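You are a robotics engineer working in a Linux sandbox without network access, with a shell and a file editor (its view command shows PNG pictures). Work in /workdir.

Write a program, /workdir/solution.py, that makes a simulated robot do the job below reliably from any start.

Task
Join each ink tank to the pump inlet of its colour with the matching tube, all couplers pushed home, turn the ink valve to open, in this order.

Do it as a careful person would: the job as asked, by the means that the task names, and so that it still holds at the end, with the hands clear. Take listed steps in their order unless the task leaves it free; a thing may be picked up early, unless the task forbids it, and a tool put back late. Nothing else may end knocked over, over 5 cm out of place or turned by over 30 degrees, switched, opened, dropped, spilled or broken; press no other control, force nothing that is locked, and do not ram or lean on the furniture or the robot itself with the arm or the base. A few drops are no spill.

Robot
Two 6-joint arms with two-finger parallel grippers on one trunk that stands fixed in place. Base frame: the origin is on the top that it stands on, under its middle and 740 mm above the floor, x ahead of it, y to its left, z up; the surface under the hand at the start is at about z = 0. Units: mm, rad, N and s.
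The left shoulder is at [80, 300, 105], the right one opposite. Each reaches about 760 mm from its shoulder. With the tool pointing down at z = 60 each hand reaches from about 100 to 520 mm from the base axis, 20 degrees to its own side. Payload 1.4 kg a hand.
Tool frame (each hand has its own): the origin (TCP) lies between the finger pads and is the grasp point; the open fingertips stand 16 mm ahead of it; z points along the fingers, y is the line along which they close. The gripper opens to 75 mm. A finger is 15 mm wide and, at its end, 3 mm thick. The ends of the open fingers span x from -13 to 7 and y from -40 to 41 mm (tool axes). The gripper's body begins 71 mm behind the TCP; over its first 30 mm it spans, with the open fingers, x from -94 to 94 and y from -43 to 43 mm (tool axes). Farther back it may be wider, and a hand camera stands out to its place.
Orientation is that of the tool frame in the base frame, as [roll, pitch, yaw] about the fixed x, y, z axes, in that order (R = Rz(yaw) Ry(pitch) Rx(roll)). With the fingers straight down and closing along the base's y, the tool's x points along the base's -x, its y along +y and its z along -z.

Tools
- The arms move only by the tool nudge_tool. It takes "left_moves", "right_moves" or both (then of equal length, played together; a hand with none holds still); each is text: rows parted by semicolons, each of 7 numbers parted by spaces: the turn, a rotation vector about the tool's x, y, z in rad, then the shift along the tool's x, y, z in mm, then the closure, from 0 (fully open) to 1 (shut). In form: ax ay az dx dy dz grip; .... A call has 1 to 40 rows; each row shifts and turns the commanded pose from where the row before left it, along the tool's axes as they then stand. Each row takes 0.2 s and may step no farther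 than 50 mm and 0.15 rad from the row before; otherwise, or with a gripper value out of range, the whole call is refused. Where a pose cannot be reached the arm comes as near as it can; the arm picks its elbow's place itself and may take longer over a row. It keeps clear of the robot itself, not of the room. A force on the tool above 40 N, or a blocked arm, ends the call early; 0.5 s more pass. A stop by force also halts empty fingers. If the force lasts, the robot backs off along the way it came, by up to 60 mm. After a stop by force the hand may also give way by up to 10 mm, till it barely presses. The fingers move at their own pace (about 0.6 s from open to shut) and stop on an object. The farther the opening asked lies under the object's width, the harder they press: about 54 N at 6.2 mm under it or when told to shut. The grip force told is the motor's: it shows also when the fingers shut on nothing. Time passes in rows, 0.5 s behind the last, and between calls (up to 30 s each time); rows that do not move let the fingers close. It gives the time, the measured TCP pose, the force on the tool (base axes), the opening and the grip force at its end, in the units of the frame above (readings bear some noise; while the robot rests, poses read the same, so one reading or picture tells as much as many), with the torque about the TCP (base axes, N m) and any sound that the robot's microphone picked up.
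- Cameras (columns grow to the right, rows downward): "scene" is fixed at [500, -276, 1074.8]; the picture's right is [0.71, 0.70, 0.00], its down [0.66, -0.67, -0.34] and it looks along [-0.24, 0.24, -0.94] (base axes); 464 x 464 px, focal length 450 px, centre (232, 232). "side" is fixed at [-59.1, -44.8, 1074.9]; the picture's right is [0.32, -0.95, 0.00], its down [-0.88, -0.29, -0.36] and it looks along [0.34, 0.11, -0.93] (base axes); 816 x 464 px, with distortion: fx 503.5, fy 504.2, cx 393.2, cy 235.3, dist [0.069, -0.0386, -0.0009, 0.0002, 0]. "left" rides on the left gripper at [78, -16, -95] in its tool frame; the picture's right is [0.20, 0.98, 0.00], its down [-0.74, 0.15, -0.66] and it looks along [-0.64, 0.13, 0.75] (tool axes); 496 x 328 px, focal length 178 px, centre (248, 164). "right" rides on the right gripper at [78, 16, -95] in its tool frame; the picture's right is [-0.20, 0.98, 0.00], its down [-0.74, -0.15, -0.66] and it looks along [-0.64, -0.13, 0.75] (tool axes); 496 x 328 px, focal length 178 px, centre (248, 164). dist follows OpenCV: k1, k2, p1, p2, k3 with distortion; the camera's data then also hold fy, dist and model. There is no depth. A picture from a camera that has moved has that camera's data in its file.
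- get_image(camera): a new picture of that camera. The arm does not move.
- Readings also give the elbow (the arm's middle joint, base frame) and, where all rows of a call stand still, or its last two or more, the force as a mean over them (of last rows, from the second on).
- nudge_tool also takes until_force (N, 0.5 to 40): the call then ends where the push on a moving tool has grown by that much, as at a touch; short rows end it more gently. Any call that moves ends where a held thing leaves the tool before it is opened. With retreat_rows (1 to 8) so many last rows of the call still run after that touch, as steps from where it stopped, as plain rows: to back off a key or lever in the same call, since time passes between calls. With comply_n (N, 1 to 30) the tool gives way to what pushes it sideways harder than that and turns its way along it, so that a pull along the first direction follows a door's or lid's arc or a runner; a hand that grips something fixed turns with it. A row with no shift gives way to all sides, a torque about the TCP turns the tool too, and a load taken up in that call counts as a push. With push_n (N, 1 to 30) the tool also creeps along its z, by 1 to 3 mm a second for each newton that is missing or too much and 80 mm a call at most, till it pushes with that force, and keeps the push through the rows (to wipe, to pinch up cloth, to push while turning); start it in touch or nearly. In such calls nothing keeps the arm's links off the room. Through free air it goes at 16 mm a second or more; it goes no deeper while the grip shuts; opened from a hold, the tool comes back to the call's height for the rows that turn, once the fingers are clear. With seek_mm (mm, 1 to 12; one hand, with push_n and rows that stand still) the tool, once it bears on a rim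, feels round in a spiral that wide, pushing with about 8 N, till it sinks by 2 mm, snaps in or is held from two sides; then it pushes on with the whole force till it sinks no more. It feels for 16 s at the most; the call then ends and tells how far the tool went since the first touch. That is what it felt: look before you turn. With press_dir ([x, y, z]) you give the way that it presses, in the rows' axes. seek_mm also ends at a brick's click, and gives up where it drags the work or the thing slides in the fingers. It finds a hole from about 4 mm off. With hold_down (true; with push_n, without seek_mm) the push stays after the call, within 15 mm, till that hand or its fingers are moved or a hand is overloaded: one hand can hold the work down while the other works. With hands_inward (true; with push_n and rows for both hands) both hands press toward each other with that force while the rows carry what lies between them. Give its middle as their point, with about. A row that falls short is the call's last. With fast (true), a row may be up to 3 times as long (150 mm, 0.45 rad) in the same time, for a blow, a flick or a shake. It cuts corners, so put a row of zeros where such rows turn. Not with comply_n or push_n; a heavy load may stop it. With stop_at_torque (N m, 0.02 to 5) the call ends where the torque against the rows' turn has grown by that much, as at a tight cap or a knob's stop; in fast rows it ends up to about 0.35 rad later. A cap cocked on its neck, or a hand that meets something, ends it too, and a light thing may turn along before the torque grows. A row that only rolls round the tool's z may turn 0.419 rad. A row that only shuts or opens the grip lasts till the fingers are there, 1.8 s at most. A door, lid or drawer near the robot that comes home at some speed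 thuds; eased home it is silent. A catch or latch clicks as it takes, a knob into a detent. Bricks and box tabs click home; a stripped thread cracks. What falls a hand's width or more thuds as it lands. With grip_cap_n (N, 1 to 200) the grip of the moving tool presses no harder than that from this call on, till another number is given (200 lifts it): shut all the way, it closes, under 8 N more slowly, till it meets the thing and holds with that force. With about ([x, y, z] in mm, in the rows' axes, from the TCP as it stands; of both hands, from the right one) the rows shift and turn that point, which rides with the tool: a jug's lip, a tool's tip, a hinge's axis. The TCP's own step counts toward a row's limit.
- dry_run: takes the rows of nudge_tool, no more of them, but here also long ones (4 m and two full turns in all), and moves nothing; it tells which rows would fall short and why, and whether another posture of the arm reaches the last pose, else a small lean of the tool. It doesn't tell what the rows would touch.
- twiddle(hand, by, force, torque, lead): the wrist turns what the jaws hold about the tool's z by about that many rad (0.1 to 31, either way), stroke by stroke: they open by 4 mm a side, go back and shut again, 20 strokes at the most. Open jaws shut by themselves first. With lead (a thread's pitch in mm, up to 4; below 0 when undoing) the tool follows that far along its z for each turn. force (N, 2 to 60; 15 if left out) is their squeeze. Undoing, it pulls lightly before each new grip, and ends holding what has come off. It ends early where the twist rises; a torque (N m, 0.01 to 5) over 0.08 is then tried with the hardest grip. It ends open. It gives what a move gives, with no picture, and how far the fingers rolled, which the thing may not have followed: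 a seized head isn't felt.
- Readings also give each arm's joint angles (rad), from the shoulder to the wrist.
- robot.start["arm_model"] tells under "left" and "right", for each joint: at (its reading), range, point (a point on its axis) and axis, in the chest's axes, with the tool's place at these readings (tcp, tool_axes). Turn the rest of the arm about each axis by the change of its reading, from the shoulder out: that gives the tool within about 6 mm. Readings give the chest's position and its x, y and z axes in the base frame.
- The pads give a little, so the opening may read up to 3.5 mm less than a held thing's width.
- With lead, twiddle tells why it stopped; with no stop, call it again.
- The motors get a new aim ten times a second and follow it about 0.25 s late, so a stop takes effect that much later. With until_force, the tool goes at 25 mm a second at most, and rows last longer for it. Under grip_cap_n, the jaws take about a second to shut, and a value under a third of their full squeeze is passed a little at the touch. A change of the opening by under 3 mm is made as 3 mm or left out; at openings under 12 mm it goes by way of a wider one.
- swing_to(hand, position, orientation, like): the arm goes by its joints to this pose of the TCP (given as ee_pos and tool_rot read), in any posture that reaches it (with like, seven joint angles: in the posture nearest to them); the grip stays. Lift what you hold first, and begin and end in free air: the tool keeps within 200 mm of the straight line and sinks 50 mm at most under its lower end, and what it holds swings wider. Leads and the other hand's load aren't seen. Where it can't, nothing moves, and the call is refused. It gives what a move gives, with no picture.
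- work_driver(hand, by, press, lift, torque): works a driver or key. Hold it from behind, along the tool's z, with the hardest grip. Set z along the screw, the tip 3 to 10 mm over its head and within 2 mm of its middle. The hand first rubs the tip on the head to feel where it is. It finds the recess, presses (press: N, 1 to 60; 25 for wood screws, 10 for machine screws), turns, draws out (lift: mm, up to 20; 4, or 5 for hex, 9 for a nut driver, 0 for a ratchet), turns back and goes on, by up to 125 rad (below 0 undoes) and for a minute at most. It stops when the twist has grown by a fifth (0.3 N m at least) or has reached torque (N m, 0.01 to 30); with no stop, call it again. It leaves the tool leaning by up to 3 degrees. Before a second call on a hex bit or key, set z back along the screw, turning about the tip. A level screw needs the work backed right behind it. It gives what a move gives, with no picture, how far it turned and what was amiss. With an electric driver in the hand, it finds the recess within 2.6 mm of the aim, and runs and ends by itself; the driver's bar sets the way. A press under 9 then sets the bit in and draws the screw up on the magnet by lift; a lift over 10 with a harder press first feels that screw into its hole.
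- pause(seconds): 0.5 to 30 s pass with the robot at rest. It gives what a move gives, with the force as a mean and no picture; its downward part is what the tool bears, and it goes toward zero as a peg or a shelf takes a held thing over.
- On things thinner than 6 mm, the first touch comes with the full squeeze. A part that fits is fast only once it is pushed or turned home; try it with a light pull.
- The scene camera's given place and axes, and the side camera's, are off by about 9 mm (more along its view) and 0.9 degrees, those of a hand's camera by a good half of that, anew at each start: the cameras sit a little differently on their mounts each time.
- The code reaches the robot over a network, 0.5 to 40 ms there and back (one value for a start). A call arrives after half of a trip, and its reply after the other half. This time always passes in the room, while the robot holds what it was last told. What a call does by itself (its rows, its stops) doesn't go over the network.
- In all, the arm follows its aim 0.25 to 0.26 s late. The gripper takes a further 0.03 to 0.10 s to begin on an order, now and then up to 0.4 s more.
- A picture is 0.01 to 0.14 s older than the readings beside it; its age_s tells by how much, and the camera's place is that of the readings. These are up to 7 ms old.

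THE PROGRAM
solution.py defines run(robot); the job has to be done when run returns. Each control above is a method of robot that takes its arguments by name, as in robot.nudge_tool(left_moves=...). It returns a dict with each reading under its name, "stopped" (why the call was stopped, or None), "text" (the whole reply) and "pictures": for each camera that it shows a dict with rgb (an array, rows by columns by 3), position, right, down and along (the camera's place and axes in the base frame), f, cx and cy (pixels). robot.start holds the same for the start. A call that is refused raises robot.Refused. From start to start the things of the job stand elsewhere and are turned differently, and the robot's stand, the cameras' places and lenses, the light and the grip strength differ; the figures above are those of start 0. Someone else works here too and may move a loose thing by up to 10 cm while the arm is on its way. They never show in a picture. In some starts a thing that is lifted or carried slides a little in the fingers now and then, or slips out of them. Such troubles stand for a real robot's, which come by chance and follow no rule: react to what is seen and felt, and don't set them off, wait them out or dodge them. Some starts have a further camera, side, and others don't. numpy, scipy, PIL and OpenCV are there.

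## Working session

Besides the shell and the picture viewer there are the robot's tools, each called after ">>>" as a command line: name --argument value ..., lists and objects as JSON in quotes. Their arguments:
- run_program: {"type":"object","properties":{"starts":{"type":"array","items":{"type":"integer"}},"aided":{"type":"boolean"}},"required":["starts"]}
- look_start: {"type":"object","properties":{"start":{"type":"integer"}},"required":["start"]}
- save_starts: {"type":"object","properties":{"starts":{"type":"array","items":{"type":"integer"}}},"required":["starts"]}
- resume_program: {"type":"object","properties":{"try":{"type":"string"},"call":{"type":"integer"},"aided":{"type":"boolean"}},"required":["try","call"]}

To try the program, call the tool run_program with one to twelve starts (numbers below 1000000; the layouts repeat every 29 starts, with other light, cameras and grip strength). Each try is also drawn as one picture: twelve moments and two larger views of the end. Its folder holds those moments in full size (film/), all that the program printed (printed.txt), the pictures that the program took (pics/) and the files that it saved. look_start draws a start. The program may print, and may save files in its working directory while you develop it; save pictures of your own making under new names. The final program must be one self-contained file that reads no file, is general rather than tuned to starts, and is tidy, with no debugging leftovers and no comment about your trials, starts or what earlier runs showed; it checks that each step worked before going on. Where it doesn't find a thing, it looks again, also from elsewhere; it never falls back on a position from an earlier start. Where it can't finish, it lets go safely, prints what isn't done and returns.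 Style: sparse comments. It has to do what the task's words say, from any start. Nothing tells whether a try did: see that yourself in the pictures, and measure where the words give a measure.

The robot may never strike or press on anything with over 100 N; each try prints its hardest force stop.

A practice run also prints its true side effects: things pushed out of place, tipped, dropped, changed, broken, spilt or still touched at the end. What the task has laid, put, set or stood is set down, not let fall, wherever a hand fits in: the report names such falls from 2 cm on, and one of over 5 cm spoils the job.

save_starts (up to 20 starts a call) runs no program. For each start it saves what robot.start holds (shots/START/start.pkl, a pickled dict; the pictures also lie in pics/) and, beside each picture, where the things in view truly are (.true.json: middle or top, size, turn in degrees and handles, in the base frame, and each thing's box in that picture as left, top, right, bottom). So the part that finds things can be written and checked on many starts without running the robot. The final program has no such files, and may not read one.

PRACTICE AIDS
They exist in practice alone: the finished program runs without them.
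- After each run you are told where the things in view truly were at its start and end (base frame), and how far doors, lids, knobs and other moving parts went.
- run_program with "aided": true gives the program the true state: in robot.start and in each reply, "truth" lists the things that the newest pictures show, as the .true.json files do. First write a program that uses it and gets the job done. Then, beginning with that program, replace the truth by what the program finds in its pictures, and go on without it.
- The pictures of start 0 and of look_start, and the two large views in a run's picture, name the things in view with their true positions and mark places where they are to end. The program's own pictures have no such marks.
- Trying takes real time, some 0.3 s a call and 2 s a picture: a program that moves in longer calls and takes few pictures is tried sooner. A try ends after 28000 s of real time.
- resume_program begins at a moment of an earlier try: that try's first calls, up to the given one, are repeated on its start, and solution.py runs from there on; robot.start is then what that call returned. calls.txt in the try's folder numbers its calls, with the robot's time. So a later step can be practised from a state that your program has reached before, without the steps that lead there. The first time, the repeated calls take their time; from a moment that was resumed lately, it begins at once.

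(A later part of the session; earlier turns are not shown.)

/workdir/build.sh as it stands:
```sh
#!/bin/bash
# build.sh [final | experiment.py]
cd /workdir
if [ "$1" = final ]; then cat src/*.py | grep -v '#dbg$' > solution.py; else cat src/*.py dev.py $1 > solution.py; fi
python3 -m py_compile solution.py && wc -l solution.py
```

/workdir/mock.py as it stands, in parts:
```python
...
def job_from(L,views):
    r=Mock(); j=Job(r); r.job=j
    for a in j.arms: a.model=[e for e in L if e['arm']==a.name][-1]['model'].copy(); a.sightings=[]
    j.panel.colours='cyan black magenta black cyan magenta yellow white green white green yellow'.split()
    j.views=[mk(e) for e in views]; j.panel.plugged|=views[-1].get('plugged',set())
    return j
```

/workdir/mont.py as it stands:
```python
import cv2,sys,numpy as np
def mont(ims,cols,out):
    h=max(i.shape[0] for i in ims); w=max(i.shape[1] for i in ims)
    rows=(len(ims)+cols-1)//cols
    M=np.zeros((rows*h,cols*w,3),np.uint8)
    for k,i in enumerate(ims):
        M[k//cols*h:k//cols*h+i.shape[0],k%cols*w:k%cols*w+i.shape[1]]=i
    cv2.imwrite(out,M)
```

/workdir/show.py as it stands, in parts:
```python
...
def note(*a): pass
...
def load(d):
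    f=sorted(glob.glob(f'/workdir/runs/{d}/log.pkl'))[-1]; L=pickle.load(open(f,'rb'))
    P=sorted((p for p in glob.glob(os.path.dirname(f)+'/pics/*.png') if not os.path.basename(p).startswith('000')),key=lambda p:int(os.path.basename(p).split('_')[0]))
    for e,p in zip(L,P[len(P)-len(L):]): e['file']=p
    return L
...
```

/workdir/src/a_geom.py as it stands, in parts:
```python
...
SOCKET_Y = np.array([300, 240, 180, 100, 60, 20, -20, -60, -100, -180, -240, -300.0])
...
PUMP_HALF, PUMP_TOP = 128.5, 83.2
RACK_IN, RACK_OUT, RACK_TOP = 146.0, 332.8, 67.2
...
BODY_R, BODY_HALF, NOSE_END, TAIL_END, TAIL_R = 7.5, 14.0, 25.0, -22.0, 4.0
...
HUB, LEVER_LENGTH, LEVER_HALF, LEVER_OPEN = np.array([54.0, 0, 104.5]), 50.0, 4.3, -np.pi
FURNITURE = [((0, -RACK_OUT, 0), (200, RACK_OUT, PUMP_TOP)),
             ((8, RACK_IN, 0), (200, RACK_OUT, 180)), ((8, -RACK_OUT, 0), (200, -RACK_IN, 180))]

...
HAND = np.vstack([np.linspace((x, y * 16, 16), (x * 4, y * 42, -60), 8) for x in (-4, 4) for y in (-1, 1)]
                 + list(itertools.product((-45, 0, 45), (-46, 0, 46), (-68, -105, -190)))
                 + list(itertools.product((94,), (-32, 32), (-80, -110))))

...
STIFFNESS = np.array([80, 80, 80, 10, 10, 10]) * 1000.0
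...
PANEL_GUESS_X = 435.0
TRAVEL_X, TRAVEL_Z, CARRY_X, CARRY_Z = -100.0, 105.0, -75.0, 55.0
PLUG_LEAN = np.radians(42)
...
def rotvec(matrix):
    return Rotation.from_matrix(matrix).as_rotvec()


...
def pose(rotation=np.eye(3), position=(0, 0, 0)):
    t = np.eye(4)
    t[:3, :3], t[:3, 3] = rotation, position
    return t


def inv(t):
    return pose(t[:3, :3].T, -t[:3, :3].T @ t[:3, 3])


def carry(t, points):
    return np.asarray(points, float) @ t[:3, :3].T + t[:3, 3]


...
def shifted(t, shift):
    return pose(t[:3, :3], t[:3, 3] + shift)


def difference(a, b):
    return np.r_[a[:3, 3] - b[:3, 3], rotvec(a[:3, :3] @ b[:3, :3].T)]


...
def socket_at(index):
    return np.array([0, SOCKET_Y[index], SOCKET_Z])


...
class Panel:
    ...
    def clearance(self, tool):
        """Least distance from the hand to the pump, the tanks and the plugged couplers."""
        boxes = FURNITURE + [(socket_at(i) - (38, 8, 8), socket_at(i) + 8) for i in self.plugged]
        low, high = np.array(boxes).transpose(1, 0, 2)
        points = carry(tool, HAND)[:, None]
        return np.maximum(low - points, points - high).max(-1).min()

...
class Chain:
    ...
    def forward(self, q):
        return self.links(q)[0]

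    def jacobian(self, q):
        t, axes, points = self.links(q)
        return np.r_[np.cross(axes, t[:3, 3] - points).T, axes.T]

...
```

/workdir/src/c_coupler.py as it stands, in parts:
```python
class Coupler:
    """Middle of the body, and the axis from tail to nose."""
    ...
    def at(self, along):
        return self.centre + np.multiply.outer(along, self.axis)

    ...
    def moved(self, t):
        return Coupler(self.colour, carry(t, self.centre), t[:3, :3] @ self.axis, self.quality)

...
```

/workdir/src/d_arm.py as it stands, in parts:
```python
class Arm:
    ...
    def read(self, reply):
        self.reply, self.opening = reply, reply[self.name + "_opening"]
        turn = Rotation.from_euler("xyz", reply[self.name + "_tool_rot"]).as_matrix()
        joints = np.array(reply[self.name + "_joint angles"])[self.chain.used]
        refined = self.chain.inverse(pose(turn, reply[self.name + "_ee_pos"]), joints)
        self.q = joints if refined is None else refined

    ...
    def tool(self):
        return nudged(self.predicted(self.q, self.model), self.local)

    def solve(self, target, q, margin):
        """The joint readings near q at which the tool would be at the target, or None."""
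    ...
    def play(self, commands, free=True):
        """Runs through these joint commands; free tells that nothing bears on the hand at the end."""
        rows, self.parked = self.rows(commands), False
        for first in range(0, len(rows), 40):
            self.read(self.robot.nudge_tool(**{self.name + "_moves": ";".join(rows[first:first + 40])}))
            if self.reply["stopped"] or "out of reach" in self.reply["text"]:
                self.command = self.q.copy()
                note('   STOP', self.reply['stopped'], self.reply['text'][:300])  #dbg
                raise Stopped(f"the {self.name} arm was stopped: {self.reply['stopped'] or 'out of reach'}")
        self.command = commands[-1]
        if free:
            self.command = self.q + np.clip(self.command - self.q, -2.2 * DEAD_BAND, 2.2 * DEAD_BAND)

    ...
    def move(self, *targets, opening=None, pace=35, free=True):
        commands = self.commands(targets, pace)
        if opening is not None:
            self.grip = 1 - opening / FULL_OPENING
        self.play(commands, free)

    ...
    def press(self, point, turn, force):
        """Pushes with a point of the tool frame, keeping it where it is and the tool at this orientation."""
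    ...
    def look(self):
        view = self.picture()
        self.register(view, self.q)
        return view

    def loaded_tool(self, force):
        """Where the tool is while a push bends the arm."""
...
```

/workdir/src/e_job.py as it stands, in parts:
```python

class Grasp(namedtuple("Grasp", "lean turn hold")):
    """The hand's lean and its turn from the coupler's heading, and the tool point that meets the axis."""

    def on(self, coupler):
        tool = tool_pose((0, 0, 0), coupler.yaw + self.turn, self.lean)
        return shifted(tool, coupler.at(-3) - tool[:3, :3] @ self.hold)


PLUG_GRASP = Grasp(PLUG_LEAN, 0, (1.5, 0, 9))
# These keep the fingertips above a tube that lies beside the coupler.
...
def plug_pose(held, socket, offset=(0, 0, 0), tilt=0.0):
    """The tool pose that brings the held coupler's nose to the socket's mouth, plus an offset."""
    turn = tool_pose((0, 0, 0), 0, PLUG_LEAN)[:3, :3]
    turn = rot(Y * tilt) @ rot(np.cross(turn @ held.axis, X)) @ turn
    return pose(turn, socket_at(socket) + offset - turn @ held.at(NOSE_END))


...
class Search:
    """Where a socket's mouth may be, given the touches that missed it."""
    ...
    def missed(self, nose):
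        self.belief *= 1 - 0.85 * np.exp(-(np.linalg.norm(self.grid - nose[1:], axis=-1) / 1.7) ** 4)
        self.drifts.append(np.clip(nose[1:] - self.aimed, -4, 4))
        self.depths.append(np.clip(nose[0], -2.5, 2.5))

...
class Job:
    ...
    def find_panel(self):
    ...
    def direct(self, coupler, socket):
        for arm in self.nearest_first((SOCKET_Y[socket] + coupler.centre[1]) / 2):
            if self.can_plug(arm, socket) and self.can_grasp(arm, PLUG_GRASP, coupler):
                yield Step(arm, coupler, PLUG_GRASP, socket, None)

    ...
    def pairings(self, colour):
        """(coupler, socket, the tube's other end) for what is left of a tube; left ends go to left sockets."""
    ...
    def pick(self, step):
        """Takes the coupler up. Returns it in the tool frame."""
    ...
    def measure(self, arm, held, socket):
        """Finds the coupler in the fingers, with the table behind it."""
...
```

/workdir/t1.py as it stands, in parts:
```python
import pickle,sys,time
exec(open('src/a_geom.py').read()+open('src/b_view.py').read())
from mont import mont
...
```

```bash
cd /workdir; cat show.py mock.py; cat runs/019_start55/out.txt | grep -v option | cut -c1-170 | tail -n +331 | grep -v '^left\|^right\|^r$\|^$\|refit\|pre ' | head -150
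```

```text
import sys,pickle,glob,os
exec(''.join(open(f).read() for f in sorted(glob.glob('/workdir/src/*.py'))))
from mont import mont
np.set_printoptions(precision=1,suppress=True,linewidth=200)
def note(*a): pass
def mark(*a): pass
def keep(*a): pass
def cs(c): return f'{c.colour} {c.centre} yaw {np.degrees(c.yaw):.0f} pit {np.degrees(np.arcsin(c.axis[2])):.1f} q {c.quality:.2f}'
def load(d):
    f=sorted(glob.glob(f'/workdir/runs/{d}/log.pkl'))[-1]; L=pickle.load(open(f,'rb'))
    P=sorted((p for p in glob.glob(os.path.dirname(f)+'/pics/*.png') if not os.path.basename(p).startswith('000')),key=lambda p:int(os.path.basename(p).split('_')[0]))
    for e,p in zip(L,P[len(P)-len(L):]): e['file']=p
    return L
def rgb(e): return e['rgb'] if 'rgb' in e else cv2.imread(e['file'])[...,::-1]
def mk(e): return View(dict(rgb=rgb(e),f=e['f'],cx=e['c'][0],cy=e['c'][1]),e['camera'],e['mount'],e['opening'])
def draw(e,crop=None,z=2,marks=True):
    v=mk(e); im=cv2.resize(rgb(e)[...,::-1],None,fx=z,fy=z,interpolation=cv2.INTER_CUBIC)
    def dot(uv,c):
        for p in uv:
            if abs(p).max()<2000: cv2.circle(im,tuple(int(round(x)) for x in (p+.5)*z-.5),1 if z>1 else 0,c,-1)
    if marks:
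        dot(v.project(FACE_POINTS[::2]),(0,255,255))
        for m in e.get('marks',[]):
            k=Coupler(*m); dot(v.project(k.centre+k.outline(v,BODY,30)[0]),(0,255,0)); dot(v.project(k.at(np.array([NOSE_END,TAIL_END]))),(0,0,255))
    if crop: im=im[crop[1]*z:crop[3]*z,crop[0]*z:crop[2]*z].copy()
    cv2.putText(im,f"{e.get('n')} {e.get('tracked')}",(3,14),0,.5,(0,0,255),1)
    return im
if __name__=='__main__':
    L=load(sys.argv[1]); idx=eval(sys.argv[2]); crop=eval(sys.argv[3]) if len(sys.argv)>3 else None; z=int(sys.argv[4]) if len(sys.argv)>4 else 1
    ims=[draw(e,crop,z,len(sys.argv)<6) for e in L if e['n'] in idx]
    mont(ims,max(1,min(len(ims),1500//ims[0].shape[1])),'/workdir/v/a.png')
from show import *
import time
ST=pickle.load(open(sorted(glob.glob('shots/*/start.pkl'))[0],'rb'))
class Mock:
    start=ST
    def __init__(s): s.job=None; s.reply=dict(ST); s.reply.update(stopped=None,text='')
    def dry_run(s,**k): return dict(text='ok')
    def nudge_tool(s,**k):
        (key,rows),=k.items(); n=key.split('_')[0]; a=[a for a in s.job.arms if a.name==n][0]
        T=a.chain.forward(a.command); q=a.q
        for r in rows.split(';'):
            v=np.array(r.split(),float); T=T@pose(rot(v[:3]),v[3:6]); q=a.chain.inverse(T,q,-1)
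        j=np.zeros(7); j[a.chain.used]=q
        s.reply.update({n+'_ee_pos':T[:3,3],n+'_tool_rot':Rotation.from_matrix(T[:3,:3]).as_euler('xyz'),n+'_joint angles':j,n+'_opening':max(13.4,75*(1-v[6])),n+'_wrist_force':[0,0,0]})
        return s.reply
    def get_image(s,camera): return ST
def job_from(L,views):
    r=Mock(); j=Job(r); r.job=j
    for a in j.arms: a.model=[e for e in L if e['arm']==a.name][-1]['model'].copy(); a.sightings=[]
    j.panel.colours='cyan black magenta black cyan magenta yellow white green white green yellow'.split()
    j.views=[mk(e) for e in views]; j.panel.plugged|=views[-1].get('plugged',set())
    return j
[614] TROUBLE the right arm was stopped: stopped in row 1 (right hand): the force on the tool passed its limit at 40 N (the readings are from after the stop); the command
[634] STEP right white [ -91.4 -106.7    7.7] yaw 23 pit -2.1 q 4.26 to -180.0 None
[640]   at [ 0.7  0.9  0.8  0.4 -0.4 -0. ]
[641]   closed 13.6 [ 1.2  2.1  1.2  0.6 -0.5  0.1]
[644]   held white [ 1.6 -0.  10.7] yaw -180 pit 44.5 q 0.00 -> white [ 2.3 -0.  10. ] yaw 180 pit 46.6 q 0.72 13.4
[647]    touch [0. 0.] [ 0.2 -0.3 -0.6]
[648]     push 4 [ 1.2 -0.4  0.6] [-2.1, 0.8, -0.2] False
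[649]     push 8 [ 2.9 -0.9  1.5] [-5.1, 0.3, -2.9] False
[650]     push 12 [ 6.5 -1.2  2. ] [-9.8, -1.1, -3.5] False
[651]     seen [ 4.1 -0.3  0.3]
[652]     push 16 [ 8.6 -1.4  2.4] [-16.0, -1.3, -2.5] False
[653]    STOP stopped in row 3 (right hand): the arm was blocked; the commanded pose is now the measured one t: 856.3
rig
[653] TROUBLE the right arm was stopped: stopped in row 3 (right hand): the arm was blocked; the commanded pose is now the measured one
[674] STEP right yellow [ -43.1 -227.1    7.6] yaw -12 pit -0.7 q 4.59 to -300.0 None
[680]   at [ 0.8 -0.3 -0.7 -0.1 -0.1  0. ]
[681]   closed 13.4 [ 0.7  0.1 -1.   0.1  0.   0.3]
[684]   held yellow [-0.9 -0.   9.9] yaw -180 pit 42.7 q 0.00 -> yellow [-0.6  0.1 10.5] yaw 180 pit 40.4 q 0.79 13.4
[687]    touch [0. 0.] [-0.3  1.3 -2.5]
[688]     push 4 [ 1.6  2.2 -1.2] [-2.9, 0.0, 0.3] False
[689]     push 8 [ 2.5  2.3 -0.9] [-9.5, -1.3, 0.3] False
[690]     push 12 [ 3.7  2.7 -0.3] [-15.3, -0.1, 1.3] False
[691]     seen [ 1.2  2.1 -1.7]
[692]     push 0 [-0.   1.9 -2.8] [-1.8, 0.3, -0.9] False
[694]    touch [-1.1  0.9] [ 0.2 -0.3 -1.2]
[695]     push 4 [2.7 0.7 1.4] [-1.0, -0.4, -0.5] False
[696]     push 8 [5.3 0.5 2. ] [-6.0, -0.2, -2.4] False
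[697]     push 12 [8.4 1.1 2.5] [-16.9, -0.3, -5.9] False
[698]     seen [6.3 0.5 0.6]
[699]     push 16 [9.6 1.  3.2] [-27.4, -0.1, -6.3] False
[700]     push 19 [10.1  1.6  3.3] [-29.0, -1.0, -4.8] False
[701]    STOP stopped in row 3 (right hand): the force on the tool passed its limit at 40 N (the readings are from after the stop); the commanded pose is now the measured
[701] TROUBLE the right arm was stopped: stopped in row 3 (right hand): the force on the tool passed its limit at 40 N (the readings are from after the stop); the command
[722] STEP right white [-103.2 -114.3    8.4] yaw 30 pit -1.3 q 4.74 to -180.0 None
[728]   at [-0.7  2.6 -0.2  0.2  0.1  0.2]
[729]   closed 13.4 [-0.5  2.7 -0.5  0.2  0.1  0.2]
[732]   held white [-0.3 -0.  10. ] yaw -180 pit 43.4 q 0.00 -> white [-1.   0.1  9.1] yaw -180 pit 43.8 q 0.56 13.3
[735]    touch [0. 0.] [ 0.6  0.2 -0.2]
[736]     push 4 [ 2.2 -0.2  0.7] [-2.4, 0.1, -0.8] False
[737]     push 8 [ 4.1 -0.6  1.3] [-6.7, -0.2, -2.7] False
[738]     push 12 [ 7.3 -1.1  1.8] [-9.2, -1.5, -3.1] False
[739]     seen [5.1 0.1 0.3]
[740]     push 16 [ 9.8 -1.1  2.4] [-15.2, -1.0, -0.7] False
[741]     push 19 [13.8 -1.3  2.9] [-20.4, -1.3, -4.8] True
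[742]     push 12 [12.3 -1.1  1.4] [-21.1, -2.0, -5.8] False
[743]     push 0 [ 9.4  1.4 -0.3] [-3.3, -2.0, 0.3] False
[744]     seen [10.1  0.1  0.3]
[764] STEP left magenta [-112.4  247.7    7.6] yaw 67 pit 0.3 q 3.19 to 180.0 None
[769]   at [-2.5  1.1 -1.   0.   0.7 -0.2]
[770]   closed 13.3 [-2.4  1.3 -0.9  0.   0.4 -0.1]
[773]   held magenta [-1.2 -0.  10.1] yaw 180 pit 41.8 q 0.00 -> magenta [-1.3  0.5 11. ] yaw -180 pit 41.8 q 0.78 13.3
[776]    touch [0. 0.] [-0.2  0.3 -2.9]
[777]     push 4 [ 0.9  0.3 -2. ] [-2.8, -0.8, 2.7] False
[778]     push 8 [4.6 1.  0.5] [-5.2, -1.1, -1.8] False
[779]     push 12 [8.  1.1 1.3] [-10.1, 1.2, -3.4] False
[780]     seen [ 5.8  0.5 -0.6]
[781]     push 16 [9.9 1.8 1.5] [-23.6, 0.8, -1.7] False
[782]     push 19 [10.8  1.7  2.2] [-27.1, 2.2, -3.1] False
[783]     push 22 [11.5  2.1  2.6] [-34.9, 5.0, -5.9] False
[784]    STOP stopped in row 3 (left hand): the force on the tool passed its limit at 40 N (the readings are from after the stop); the commanded pose is now the measured 
[784] TROUBLE the left arm was stopped: stopped in row 3 (left hand): the force on the tool passed its limit at 40 N (the readings are from after the stop); the commanded
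[805] STEP left magenta [-51.7 158.3   8.3] yaw -7 pit -10.8 q 4.08 to 20.0 None
[811]   at [-0.5  0.3  0.5  0.3 -0.   0.3]
[812]   closed 13.4 [-0.5  0.6  0.   0.   0.1  0.2]
[815]   held magenta [-0.8 -0.  11.8] yaw -180 pit 52.1 q 0.00 -> magenta [-1.   0.2 12.4] yaw -180 pit 52.2 q 0.71 13.4
[818]    touch [0. 0.] [ 1.2  0.  -1. ]
[819]     push 4 [ 2.6  0.5 -0.1] [-3.3, -0.2, -0.2] False
[820]     push 8 [4.8 1.5 0.8] [-5.6, -0.9, -2.4] False
[821]     push 12 [8.5 2.4 1.2] [-10.3, -1.0, -1.6] False
[822]     seen [ 6.2  0.1 -0.5]
[823]     push 16 [10.7  3.2  1.5] [-16.0, -0.1, -1.1] False
[824]     push 19 [15.5  3.6  1.7] [-18.1, 1.0, -1.5] True
[825]     push 12 [14.   2.4  0.8] [-12.5, -0.5, -0.6] False
[826]     push 0 [11.3  0.2 -0.7] [-0.9, -0.7, 0.7] False
[827]     seen [11.5  0.  -0.5]
[847] STEP left magenta [-101.5  154.1    7.8] yaw 50 pit -0.7 q 2.99 to 180.0 (Grasp(lean=0.15, turn=0, hold=(1, 0, 12.5)), 'magenta [-110.    60.     7.5] yaw 0 pit 0.0
[853]   at [ 0.4 -1.4  0.3 -0.1 -0.3 -0.1]
[854]   closed 13.4 [ 0.4 -1.3 -0.4 -0.1 -0.3 -0.1]
[876] Traceback (most recent call last):
  File "solution.py", line 1333, in run
    try: (globals().get('experiment') or run_real)(Proxy(robot))
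         ~~~~~~~~~~~~~~~~~~~~~~~~~~~~~~~~~~~~~~~~~^^^^^^^^^^^^^^
  File "solution.py", line 1300, in run
    job.join_tubes()
    ~~~~~~~~~~~~~~^^
  File "solution.py", line 1290, in join_tubes
    step = next(self.steps(COLOURS), None)
  File "solution.py", line 1161, in steps
    if step.arm.clears_itself(*step.arm.route(tool)):
       ~~~~~~~~~~~~~~~~~~~~~~^^^^^^^^^^^^^^^^^^^^^^^
  File "solution.py", line 903, in clears_itself
    rows = self.rows(self.commands(targets, 150))
                     ~~~~~~~~~~~~~^^^^^^^^^^^^^^
  File "solution.py", line 876, in commands
    raise Trouble(f"the {self.name} arm cannot reach that pose")
<run_path>.Trouble: the right arm cannot reach that pose
[876] END 1881 cpu 102
```

```bash
cd /workdir; cat > e8.py <<'E'
from mock import *
np.set_printoptions(precision=1)
L=load('019_start55'); j=job_from(L,L[-1:])
res={56:'ok19',98:'F25',139:'F16',206:'ok19',247:'ok16',288:'ok16',328:'ok19',379:'ok19',421:'F25',470:'BLK19',512:'BLK16',552:'F25+',651:'BLK19',698:'F22',739:'ok19',780:'F25',822:'ok19'}
for e in L:
    if e['n'] in res:
        a=[a for a in j.arms if a.name==e['arm']][0]; a.model,a.local,a.q,a.command=e['model'],e['local'],e['q'],e['command']
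        m=[x for x in L if x['n']<e['n'] and x['marks']][-1]; h=Coupler(*m['marks'][0]).moved(inv(m['camera']@inv(m['mount'])))
        s=int(np.argmin(abs(SOCKET_Y-a.tool[1,3]))); turn=plug_pose(h,s)[:3,:3]; tip=h.at(NOSE_END)
        out=[]
        for F in (16,19):
            q=a.solve(pose(turn,carry(a.tool,tip)-turn@tip),a.q,-0.1); w=np.r_[X*F,np.cross(a.chain.forward(q)[:3,:3]@tip,X*F)]
            c=q+a.chain.jacobian(q).T@w/STIFFNESS; d=difference(a.chain.forward(c),a.chain.forward(a.q))
            out.append(f'{np.linalg.norm(d[:3]):.1f}mm {np.linalg.norm(d[3:]):.3f} maxq {abs(c-a.q).max():.3f}')
        d=difference(a.chain.forward(a.command),a.chain.forward(a.q))
        print(e['n'],a.name[0],SOCKET_Y[s],res[e['n']],f'{np.linalg.norm(d[:3]):.1f} {np.linalg.norm(d[3:]):.3f}',d[:3],out,np.round(a.q*100)/100*57.3)
E
python3 e8.py; python3 -c "
import pickle,glob
s=pickle.load(open(sorted(glob.glob('/workdir/shots/*/start.pkl'))[0],'rb')); print(s['arm_model']['right'])"
```

```text
56 l 60.0 ok19 66.4 0.250 [49.6 -1.9 44.2] ['92.7mm 0.341 maxq 0.230', '109.8mm 0.410 maxq 0.279'] [ 43.   13.8 110.6  19.5 116.9  35.5]
98 l 300.0 F25 83.0 0.283 [54.5 -0.6 62.5] ['114.5mm 0.385 maxq 0.299', '135.8mm 0.461 maxq 0.362'] [  1.7  -8.  136.4   6.3  90.5   2.9]
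139 r -240.0 F16 82.1 0.284 [54.5  2.6 61.4] ['113.6mm 0.386 maxq 0.299', '134.8mm 0.462 maxq 0.362'] [  9.7  -7.4 135.2   7.4  95.7   8. ]
206 r 100.0 ok19 66.1 0.235 [56.2 -8.5 33.8] ['94.0mm 0.324 maxq 0.188', '111.4mm 0.390 maxq 0.228'] [ 54.4  38.4  72.8  40.1 120.9  49.3]
247 l 240.0 ok16 79.9 0.287 [51.7 -4.1 60.8] ['110.7mm 0.387 maxq 0.309', '131.3mm 0.462 maxq 0.370'] [ 14.9  -6.9 134.7   6.9 100.8  12. ]
288 l 300.0 ok16 80.7 0.272 [50.1 -0.4 63.2] ['110.2mm 0.369 maxq 0.284', '130.7mm 0.442 maxq 0.343'] [  1.7 -10.3 141.   -0.   91.7   2.3]
328 r -60.0 ok19 68.3 0.257 [50.5  3.3 45.9] ['96.0mm 0.351 maxq 0.252', '113.7mm 0.421 maxq 0.303'] [ 40.1  10.9 113.5  18.9 114.6  33.8]
379 r -20.0 ok19 68.2 0.253 [53.   1.1 42.8] ['94.9mm 0.346 maxq 0.239', '112.4mm 0.416 maxq 0.288'] [ 44.1  17.8 104.3  24.6 116.3  37.8]
421 r -300.0 F25 84.1 0.294 [58.3 -1.2 60.6] ['115.6mm 0.397 maxq 0.315', '137.1mm 0.475 maxq 0.380'] [ -2.3  -6.9 134.1  10.9  88.2  -1.1]
470 r -300.0 BLK19 73.8 0.245 [40.3 -0.4 61.8] ['101.2mm 0.332 maxq 0.246', '119.9mm 0.397 maxq 0.298'] [ -3.4 -14.3 149.6 -12.   86.5  -1.1]
512 r -300.0 BLK16 83.2 0.279 [55.9 -1.7 61.7] ['114.7mm 0.381 maxq 0.291', '136.0mm 0.458 maxq 0.355'] [ -2.9  -8.  136.4   7.4  87.1  -1.1]
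552 l 180.0 F25+ 75.7 0.280 [52.  -5.9 54.7] ['105.0mm 0.377 maxq 0.291', '124.4mm 0.450 maxq 0.349'] [ 25.8  -1.1 128.4  10.9 107.2  20.6]
651 r -180.0 BLK19 75.4 0.268 [48.   4.8 57.9] ['104.2mm 0.363 maxq 0.277', '123.5mm 0.435 maxq 0.333'] [ 22.3  -5.2 134.7   4.  104.9  17.2]
698 r -300.0 F22 84.5 0.287 [57.7 -1.8 61.7] ['115.8mm 0.391 maxq 0.305', '137.4mm 0.469 maxq 0.369'] [ -2.9  -7.4 134.1   9.7  87.1  -1.1]
739 r -180.0 ok19 77.1 0.273 [51.4  5.  57.3] ['106.3mm 0.370 maxq 0.285', '126.0mm 0.443 maxq 0.343'] [ 21.8  -3.4 132.4   6.9 104.3  17.2]
780 l 180.0 F25 76.2 0.267 [52.4 -5.8 55. ] ['105.4mm 0.365 maxq 0.275', '124.9mm 0.439 maxq 0.333'] [ 25.8  -1.1 128.9  10.3 107.2  21.2]
822 l 20.0 ok19 55.2 0.211 [39.   3.7 38.9] ['77.9mm 0.290 maxq 0.186', '92.2mm 0.348 maxq 0.224'] [ 50.4  16.6 112.3   9.2 127.8  37.8]
{'at': [0.0089, 0.08639, 0.0, 1.7373, 1.33989, 1.56382, 0.0], 'range': [[-2.58309, 3.01942], [-1.53589, 2.05949], [0.0, 0.0], [0.03491, 3.05433], [-1.53589, 1.53589], [0.03491, 3.10669], [-2.05949, 2.05949]], 'point': [[60.0, -300.0, -40.9], [80.0, -299.8, 0.0], [80.0, -299.8, 0.0], [102.8, -299.6, 263.0], [355.0, -297.4, 259.8], [392.9, -297.1, 185.0], [352.6, -297.2, 150.6]], 'axis': [[0.0, 0.0, 1.0], [-0.0088, 1.0, 0.0], [0.0, 0.0, 0.0], [-0.0088, 1.0, 0.0], [-0.0088, 1.0, 0.0], [-0.9997, -0.0088, 0.0219], [-0.022, 0.0067, -0.9997]], 'slides': [False, False, False, False, False, False, False], 'tcp': [305.7, -296.7, 20.6], 'tool_axes': [[-0.9997, -0.0089, 0.0219], [-0.0087, 0.9999, 0.0069], [-0.022, 0.0067, -0.9997]]}
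```

```bash
cd /workdir; python3 - <<'E'
import re
p='src/a_geom.py'; s=open(p).read()
s=s.replace('''FURNITURE = [((0, -RACK_OUT, 0), (200, RACK_OUT, PUMP_TOP)),
             ((8, RACK_IN, 0), (200, RACK_OUT, 180)), ((8, -RACK_OUT, 0), (200, -RACK_IN, 180))]''','''FURNITURE = [((0, -RACK_OUT, 0), (200, RACK_OUT, PUMP_TOP)), ((44, -52, 0), (64, 10, 111)),
             ((-1, RACK_IN, 0), (200, RACK_OUT, 185)), ((-1, -RACK_OUT, 0), (200, -RACK_IN, 185))]''')
s=s.replace('''                 + list(itertools.product((-45, 0, 45), (-46, 0, 46), (-68, -105, -190)))
                 + list(itertools.product((94,), (-32, 32), (-80, -110))))''','''                 + list(itertools.product(np.linspace(-94, 94, 9), np.linspace(-43, 43, 5), (-71, -101)))
                 + list(itertools.product((-45, 0, 45), (-46, 0, 46), (-145, -190))))''')
s=s.replace("TRAVEL_X, TRAVEL_Z, CARRY_X, CARRY_Z = -100.0, 105.0, -75.0, 55.0","TRAVEL_X, TRAVEL_Z, CARRY_X, CARRY_Z = -110.0, 105.0, -80.0, 55.0")
open(p,'w').write(s)
p='src/e_job.py'; s=open(p).read()
s=s.replace('''class Grasp(namedtuple("Grasp", "lean turn hold")):
    """The hand's lean and its turn from the coupler's heading, and the tool point that meets the axis."""''','''class Grasp(namedtuple("Grasp", "lean turn hold along")):
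    """The hand's lean and its turn from the coupler's heading; the tool point hold meets the axis at along."""''')
s=s.replace("coupler.at(-3)","coupler.at(self.along)")
s=s.replace("PLUG_GRASP = Grasp(PLUG_LEAN, 0, (1.5, 0, 9))","PLUG_GRASP = Grasp(PLUG_LEAN, 0, (1.5, 0, 10), -8.5)")
s=s.replace("(1, 0, 12.5))","(1, 0, 12.5), -3)")
open(p,'w').write(s)
E
cat > x2.py <<'E'
def experiment(robot):
    job=Job(robot); job.find_panel()
    socket=11; colour=job.panel.colours[socket]
    for c,s,anchor in job.pairings(colour):
        if s==socket: step=next(job.direct(c,s))
    arm=step.arm; held=job.pick(step); held=job.measure(arm,held,socket); tip=held.at(NOSE_END)
    note('clear',job.panel.clearance(plug_pose(held,socket,(11,0,0))))
    arm.move(plug_pose(held, socket, (-40, 0, 8)), plug_pose(held, socket, (-14, 0, 0)), pace=15); arm.look()
    def push(F,turn,down=0):
        try: arm.press(tip,turn,np.array([F,0,-down*abs(F)])); st=''
        except Stopped: st='STOP'
        d=difference(arm.chain.forward(arm.command),arm.chain.forward(arm.q)); f=np.array(arm.reply[arm.name+'_wrist_force']); m=np.array(arm.reply[arm.name+'_ft_torque'])*1000-np.cross(arm.tool[:3,:3]@tip,f)
        sn='snap' in arm.reply['text']
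        note('  ',F,carry(arm.tool,tip)-socket_at(socket),np.degrees(rotvec(arm.tool[:3,:3]@turn.T)),f,np.round(m/100)/10,f'lag {np.linalg.norm(d[:3]):.0f}','SNAP'*sn,st)
        return sn,st
    def seen(F): s=carry(arm.loaded_tool(X*F),tip)-socket_at(socket); note('   seen',s); return s
    turn=plug_pose(held,socket)[:3,:3]
    for down,Fs in ((0.1,(4,8,12,14,16,18,20,22,24,26,28)),(0.3,(4,8,12,16,18,20,22,24,26,28,30)),(0.2,(4,8,12,24,28))):
        note('FACE',down)
        arm.move(plug_pose(held,socket,(-8,28,0)),plug_pose(held,socket,(1.5,28,0)),pace=3,free=False)
        for F in Fs:
            sn,st=push(F,turn,down)
            if st: break
        if not st: push(12,turn,down)
        push(0,turn); arm.move(shifted(arm.tool,-12*X),pace=6)
    held=job.measure(arm,held,socket); tip=held.at(NOSE_END)
    arm.move(plug_pose(held, socket, (-40, 0, 8)), plug_pose(held, socket, (-14, 0, 0)), pace=15); arm.look()
    search=Search()
    for down,tilt in ((0.25,0),(0.25,-3),(0.25,3),(0.5,0),(0,0)):
        note('SOCKET',down,tilt); tilt=np.radians(tilt); turn=plug_pose(held,socket,tilt=tilt)[:3,:3]
        for _ in range(6):
            aim=search.aim()
            arm.move(plug_pose(held, socket, (-5, *aim),tilt), plug_pose(held, socket, (1.5, *aim),tilt), pace=3, free=False)
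            for F in (4,8): push(F,turn,down/2)
            s=seen(8)
            if s[0]>search.face+2: break
            search.missed(s); push(0,turn); arm.move(shifted(arm.tool, -12 * X), plug_pose(held, socket, (-16, *search.aim())), pace=6)
        for F in (12,14,16,18,20,22,24,26):
            sn,st=push(F,turn,down)
            if sn or st: break
        if not st: push(12,turn,down)
        push(0,turn); seen(0)
        for F in (-4,-8,-11,-14,-17,-20,-23):
            sn,st=push(F,turn)
            if st or (carry(arm.tool,tip)-socket_at(socket))[0]<-5: break
        push(0,turn)
        if (carry(arm.tool,tip)-socket_at(socket))[0]>0: note('stays'); break
        arm.move(plug_pose(held, socket, (-16,0,0)),pace=6); arm.look()
E
sed -i "s/self.reply\['text'\]\[:300\])  #dbg/'snap' in self.reply['text'])  #dbg/" src/d_arm.py; ./build.sh x2.py
```

```text
1383 solution.py
```

>>> run_program --starts '[55,31]'

```text
start 55: the program ran to its end; ended at 194 s after 169 calls; force stops 0; side effects: ink yellow tube b is still touched; picture: runs/021_start55/film.png
truly, at the start (base frame, mm): magenta ink tube middle [261.0, 301.0, 3.0]; magenta coupler middle [354.0, 351.0, 8.0], turned -80.0 degrees; magenta coupler middle [365.0, 288.0, 8.0], turned -80.0 degrees; cyan ink tube middle [259.0, 174.0, 3.0]; cyan coupler middle [364.0, 185.0, 8.0], turned -101.0 degrees; cyan coupler middle [352.0, 122.0, 8.0], turned -101.0 degrees; white ink tube middle [260.0, -3.0, 3.0]; white coupler middle [343.0, 62.0, 8.0], turned -69.0 degrees; white coupler middle [366.0, 2.0, 8.0], turned -69.0 degrees; black ink tube middle [231.0, -114.0, 3.0]; black coupler middle [314.0, -49.0, 8.0], turned -69.0 degrees; black coupler middle [337.0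, -108.0, 8.0], turned -69.0 degrees; yellow ink tube middle [220.0, -253.0, 3.0]; yellow coupler middle [301.0, -185.0, 8.0], turned -68.0 degrees; yellow coupler middle [325.0, -244.0, 8.0], turned -68.0 degrees; green ink tube middle [249.0, -364.0, 3.0]
truly, at the end (base frame, mm): magenta ink tube middle [261.0, 301.0, 3.0]; magenta coupler middle [354.0, 351.0, 8.0], turned -80.0 degrees; magenta coupler middle [365.0, 288.0, 8.0], turned -80.0 degrees; cyan ink tube middle [259.0, 174.0, 3.0]; cyan coupler middle [364.0, 185.0, 8.0], turned -101.0 degrees; cyan coupler middle [352.0, 122.0, 8.0], turned -101.0 degrees; white ink tube middle [260.0, -3.0, 3.0]; white coupler middle [343.0, 62.0, 8.0], turned -69.0 degrees; white coupler middle [366.0, 2.0, 8.0], turned -69.0 degrees; black ink tube middle [231.0, -114.0, 3.0]; black coupler middle [314.0, -49.0, 8.0], turned -69.0 degrees; black coupler middle [337.0, -108.0, 8.0], turned -69.0 degrees; yellow ink tube middle [284.0, -291.0, 16.0]; yellow coupler middle [315.0, -177.0, 8.0], turned -43.0 degrees; yellow coupler middle [409.0, -308.0, 54.0], turned -91.0 degrees; green ink tube middle [250.0, -364.0, 3.0]

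start 31: the program ran to its end; ended at 158 s after 131 calls; force stops 1, the hardest at 43 N; side effects: ink yellow tube b is still touched; picture: runs/021_start31/film.png
truly, at the start (base frame, mm): magenta ink tube middle [184.0, 181.0, 4.0]; magenta coupler middle [273.0, 240.0, 7.0], turned -74.0 degrees; magenta coupler middle [291.0, 171.0, 8.0], turned -79.0 degrees; cyan ink tube middle [277.0, 154.0, 4.0]; cyan coupler middle [374.0, 203.0, 8.0], turned -81.0 degrees; cyan coupler middle [377.0, 141.0, 8.0], turned -78.0 degrees; white ink tube middle [273.0, 81.0, 4.0]; white coupler middle [375.0, 89.0, 8.0], turned -105.0 degrees; white coupler middle [367.0, 27.0, 7.0], turned -103.0 degrees; black ink tube middle [261.0, -83.0, 3.0]; black coupler middle [348.0, -22.0, 8.0], turned -72.0 degrees; black coupler middle [367.0, -83.0, 8.0], turned -72.0 degrees; yellow ink tube middle [288.0, -206.0, 3.0]; yellow coupler middle [392.0, -182.0, 8.0], turned -95.0 degrees; yellow coupler middle [386.0, -246.0, 8.0], turned -95.0 degrees; green ink tube middle [177.0, -252.0, 3.0]
truly, at the end (base frame, mm): magenta ink tube middle [184.0, 181.0, 4.0]; magenta coupler middle [273.0, 240.0, 7.0], turned -74.0 degrees; magenta coupler middle [291.0, 171.0, 8.0], turned -79.0 degrees; cyan ink tube middle [277.0, 154.0, 4.0]; cyan coupler middle [374.0, 203.0, 8.0], turned -81.0 degrees; cyan coupler middle [377.0, 141.0, 8.0], turned -78.0 degrees; white ink tube middle [273.0, 81.0, 4.0]; white coupler middle [375.0, 89.0, 8.0], turned -105.0 degrees; white coupler middle [367.0, 27.0, 7.0], turned -103.0 degrees; black ink tube middle [261.0, -83.0, 3.0]; black coupler middle [348.0, -22.0, 8.0], turned -72.0 degrees; black coupler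 middle [367.0, -83.0, 8.0], turned -72.0 degrees; yellow ink tube middle [298.0, -266.0, 14.0]; yellow coupler middle [377.0, -187.0, 8.0], turned -72.0 degrees; yellow coupler middle [411.0, -309.0, 38.0], turned -90.0 degrees; green ink tube middle [179.0, -262.0, 3.0]
```

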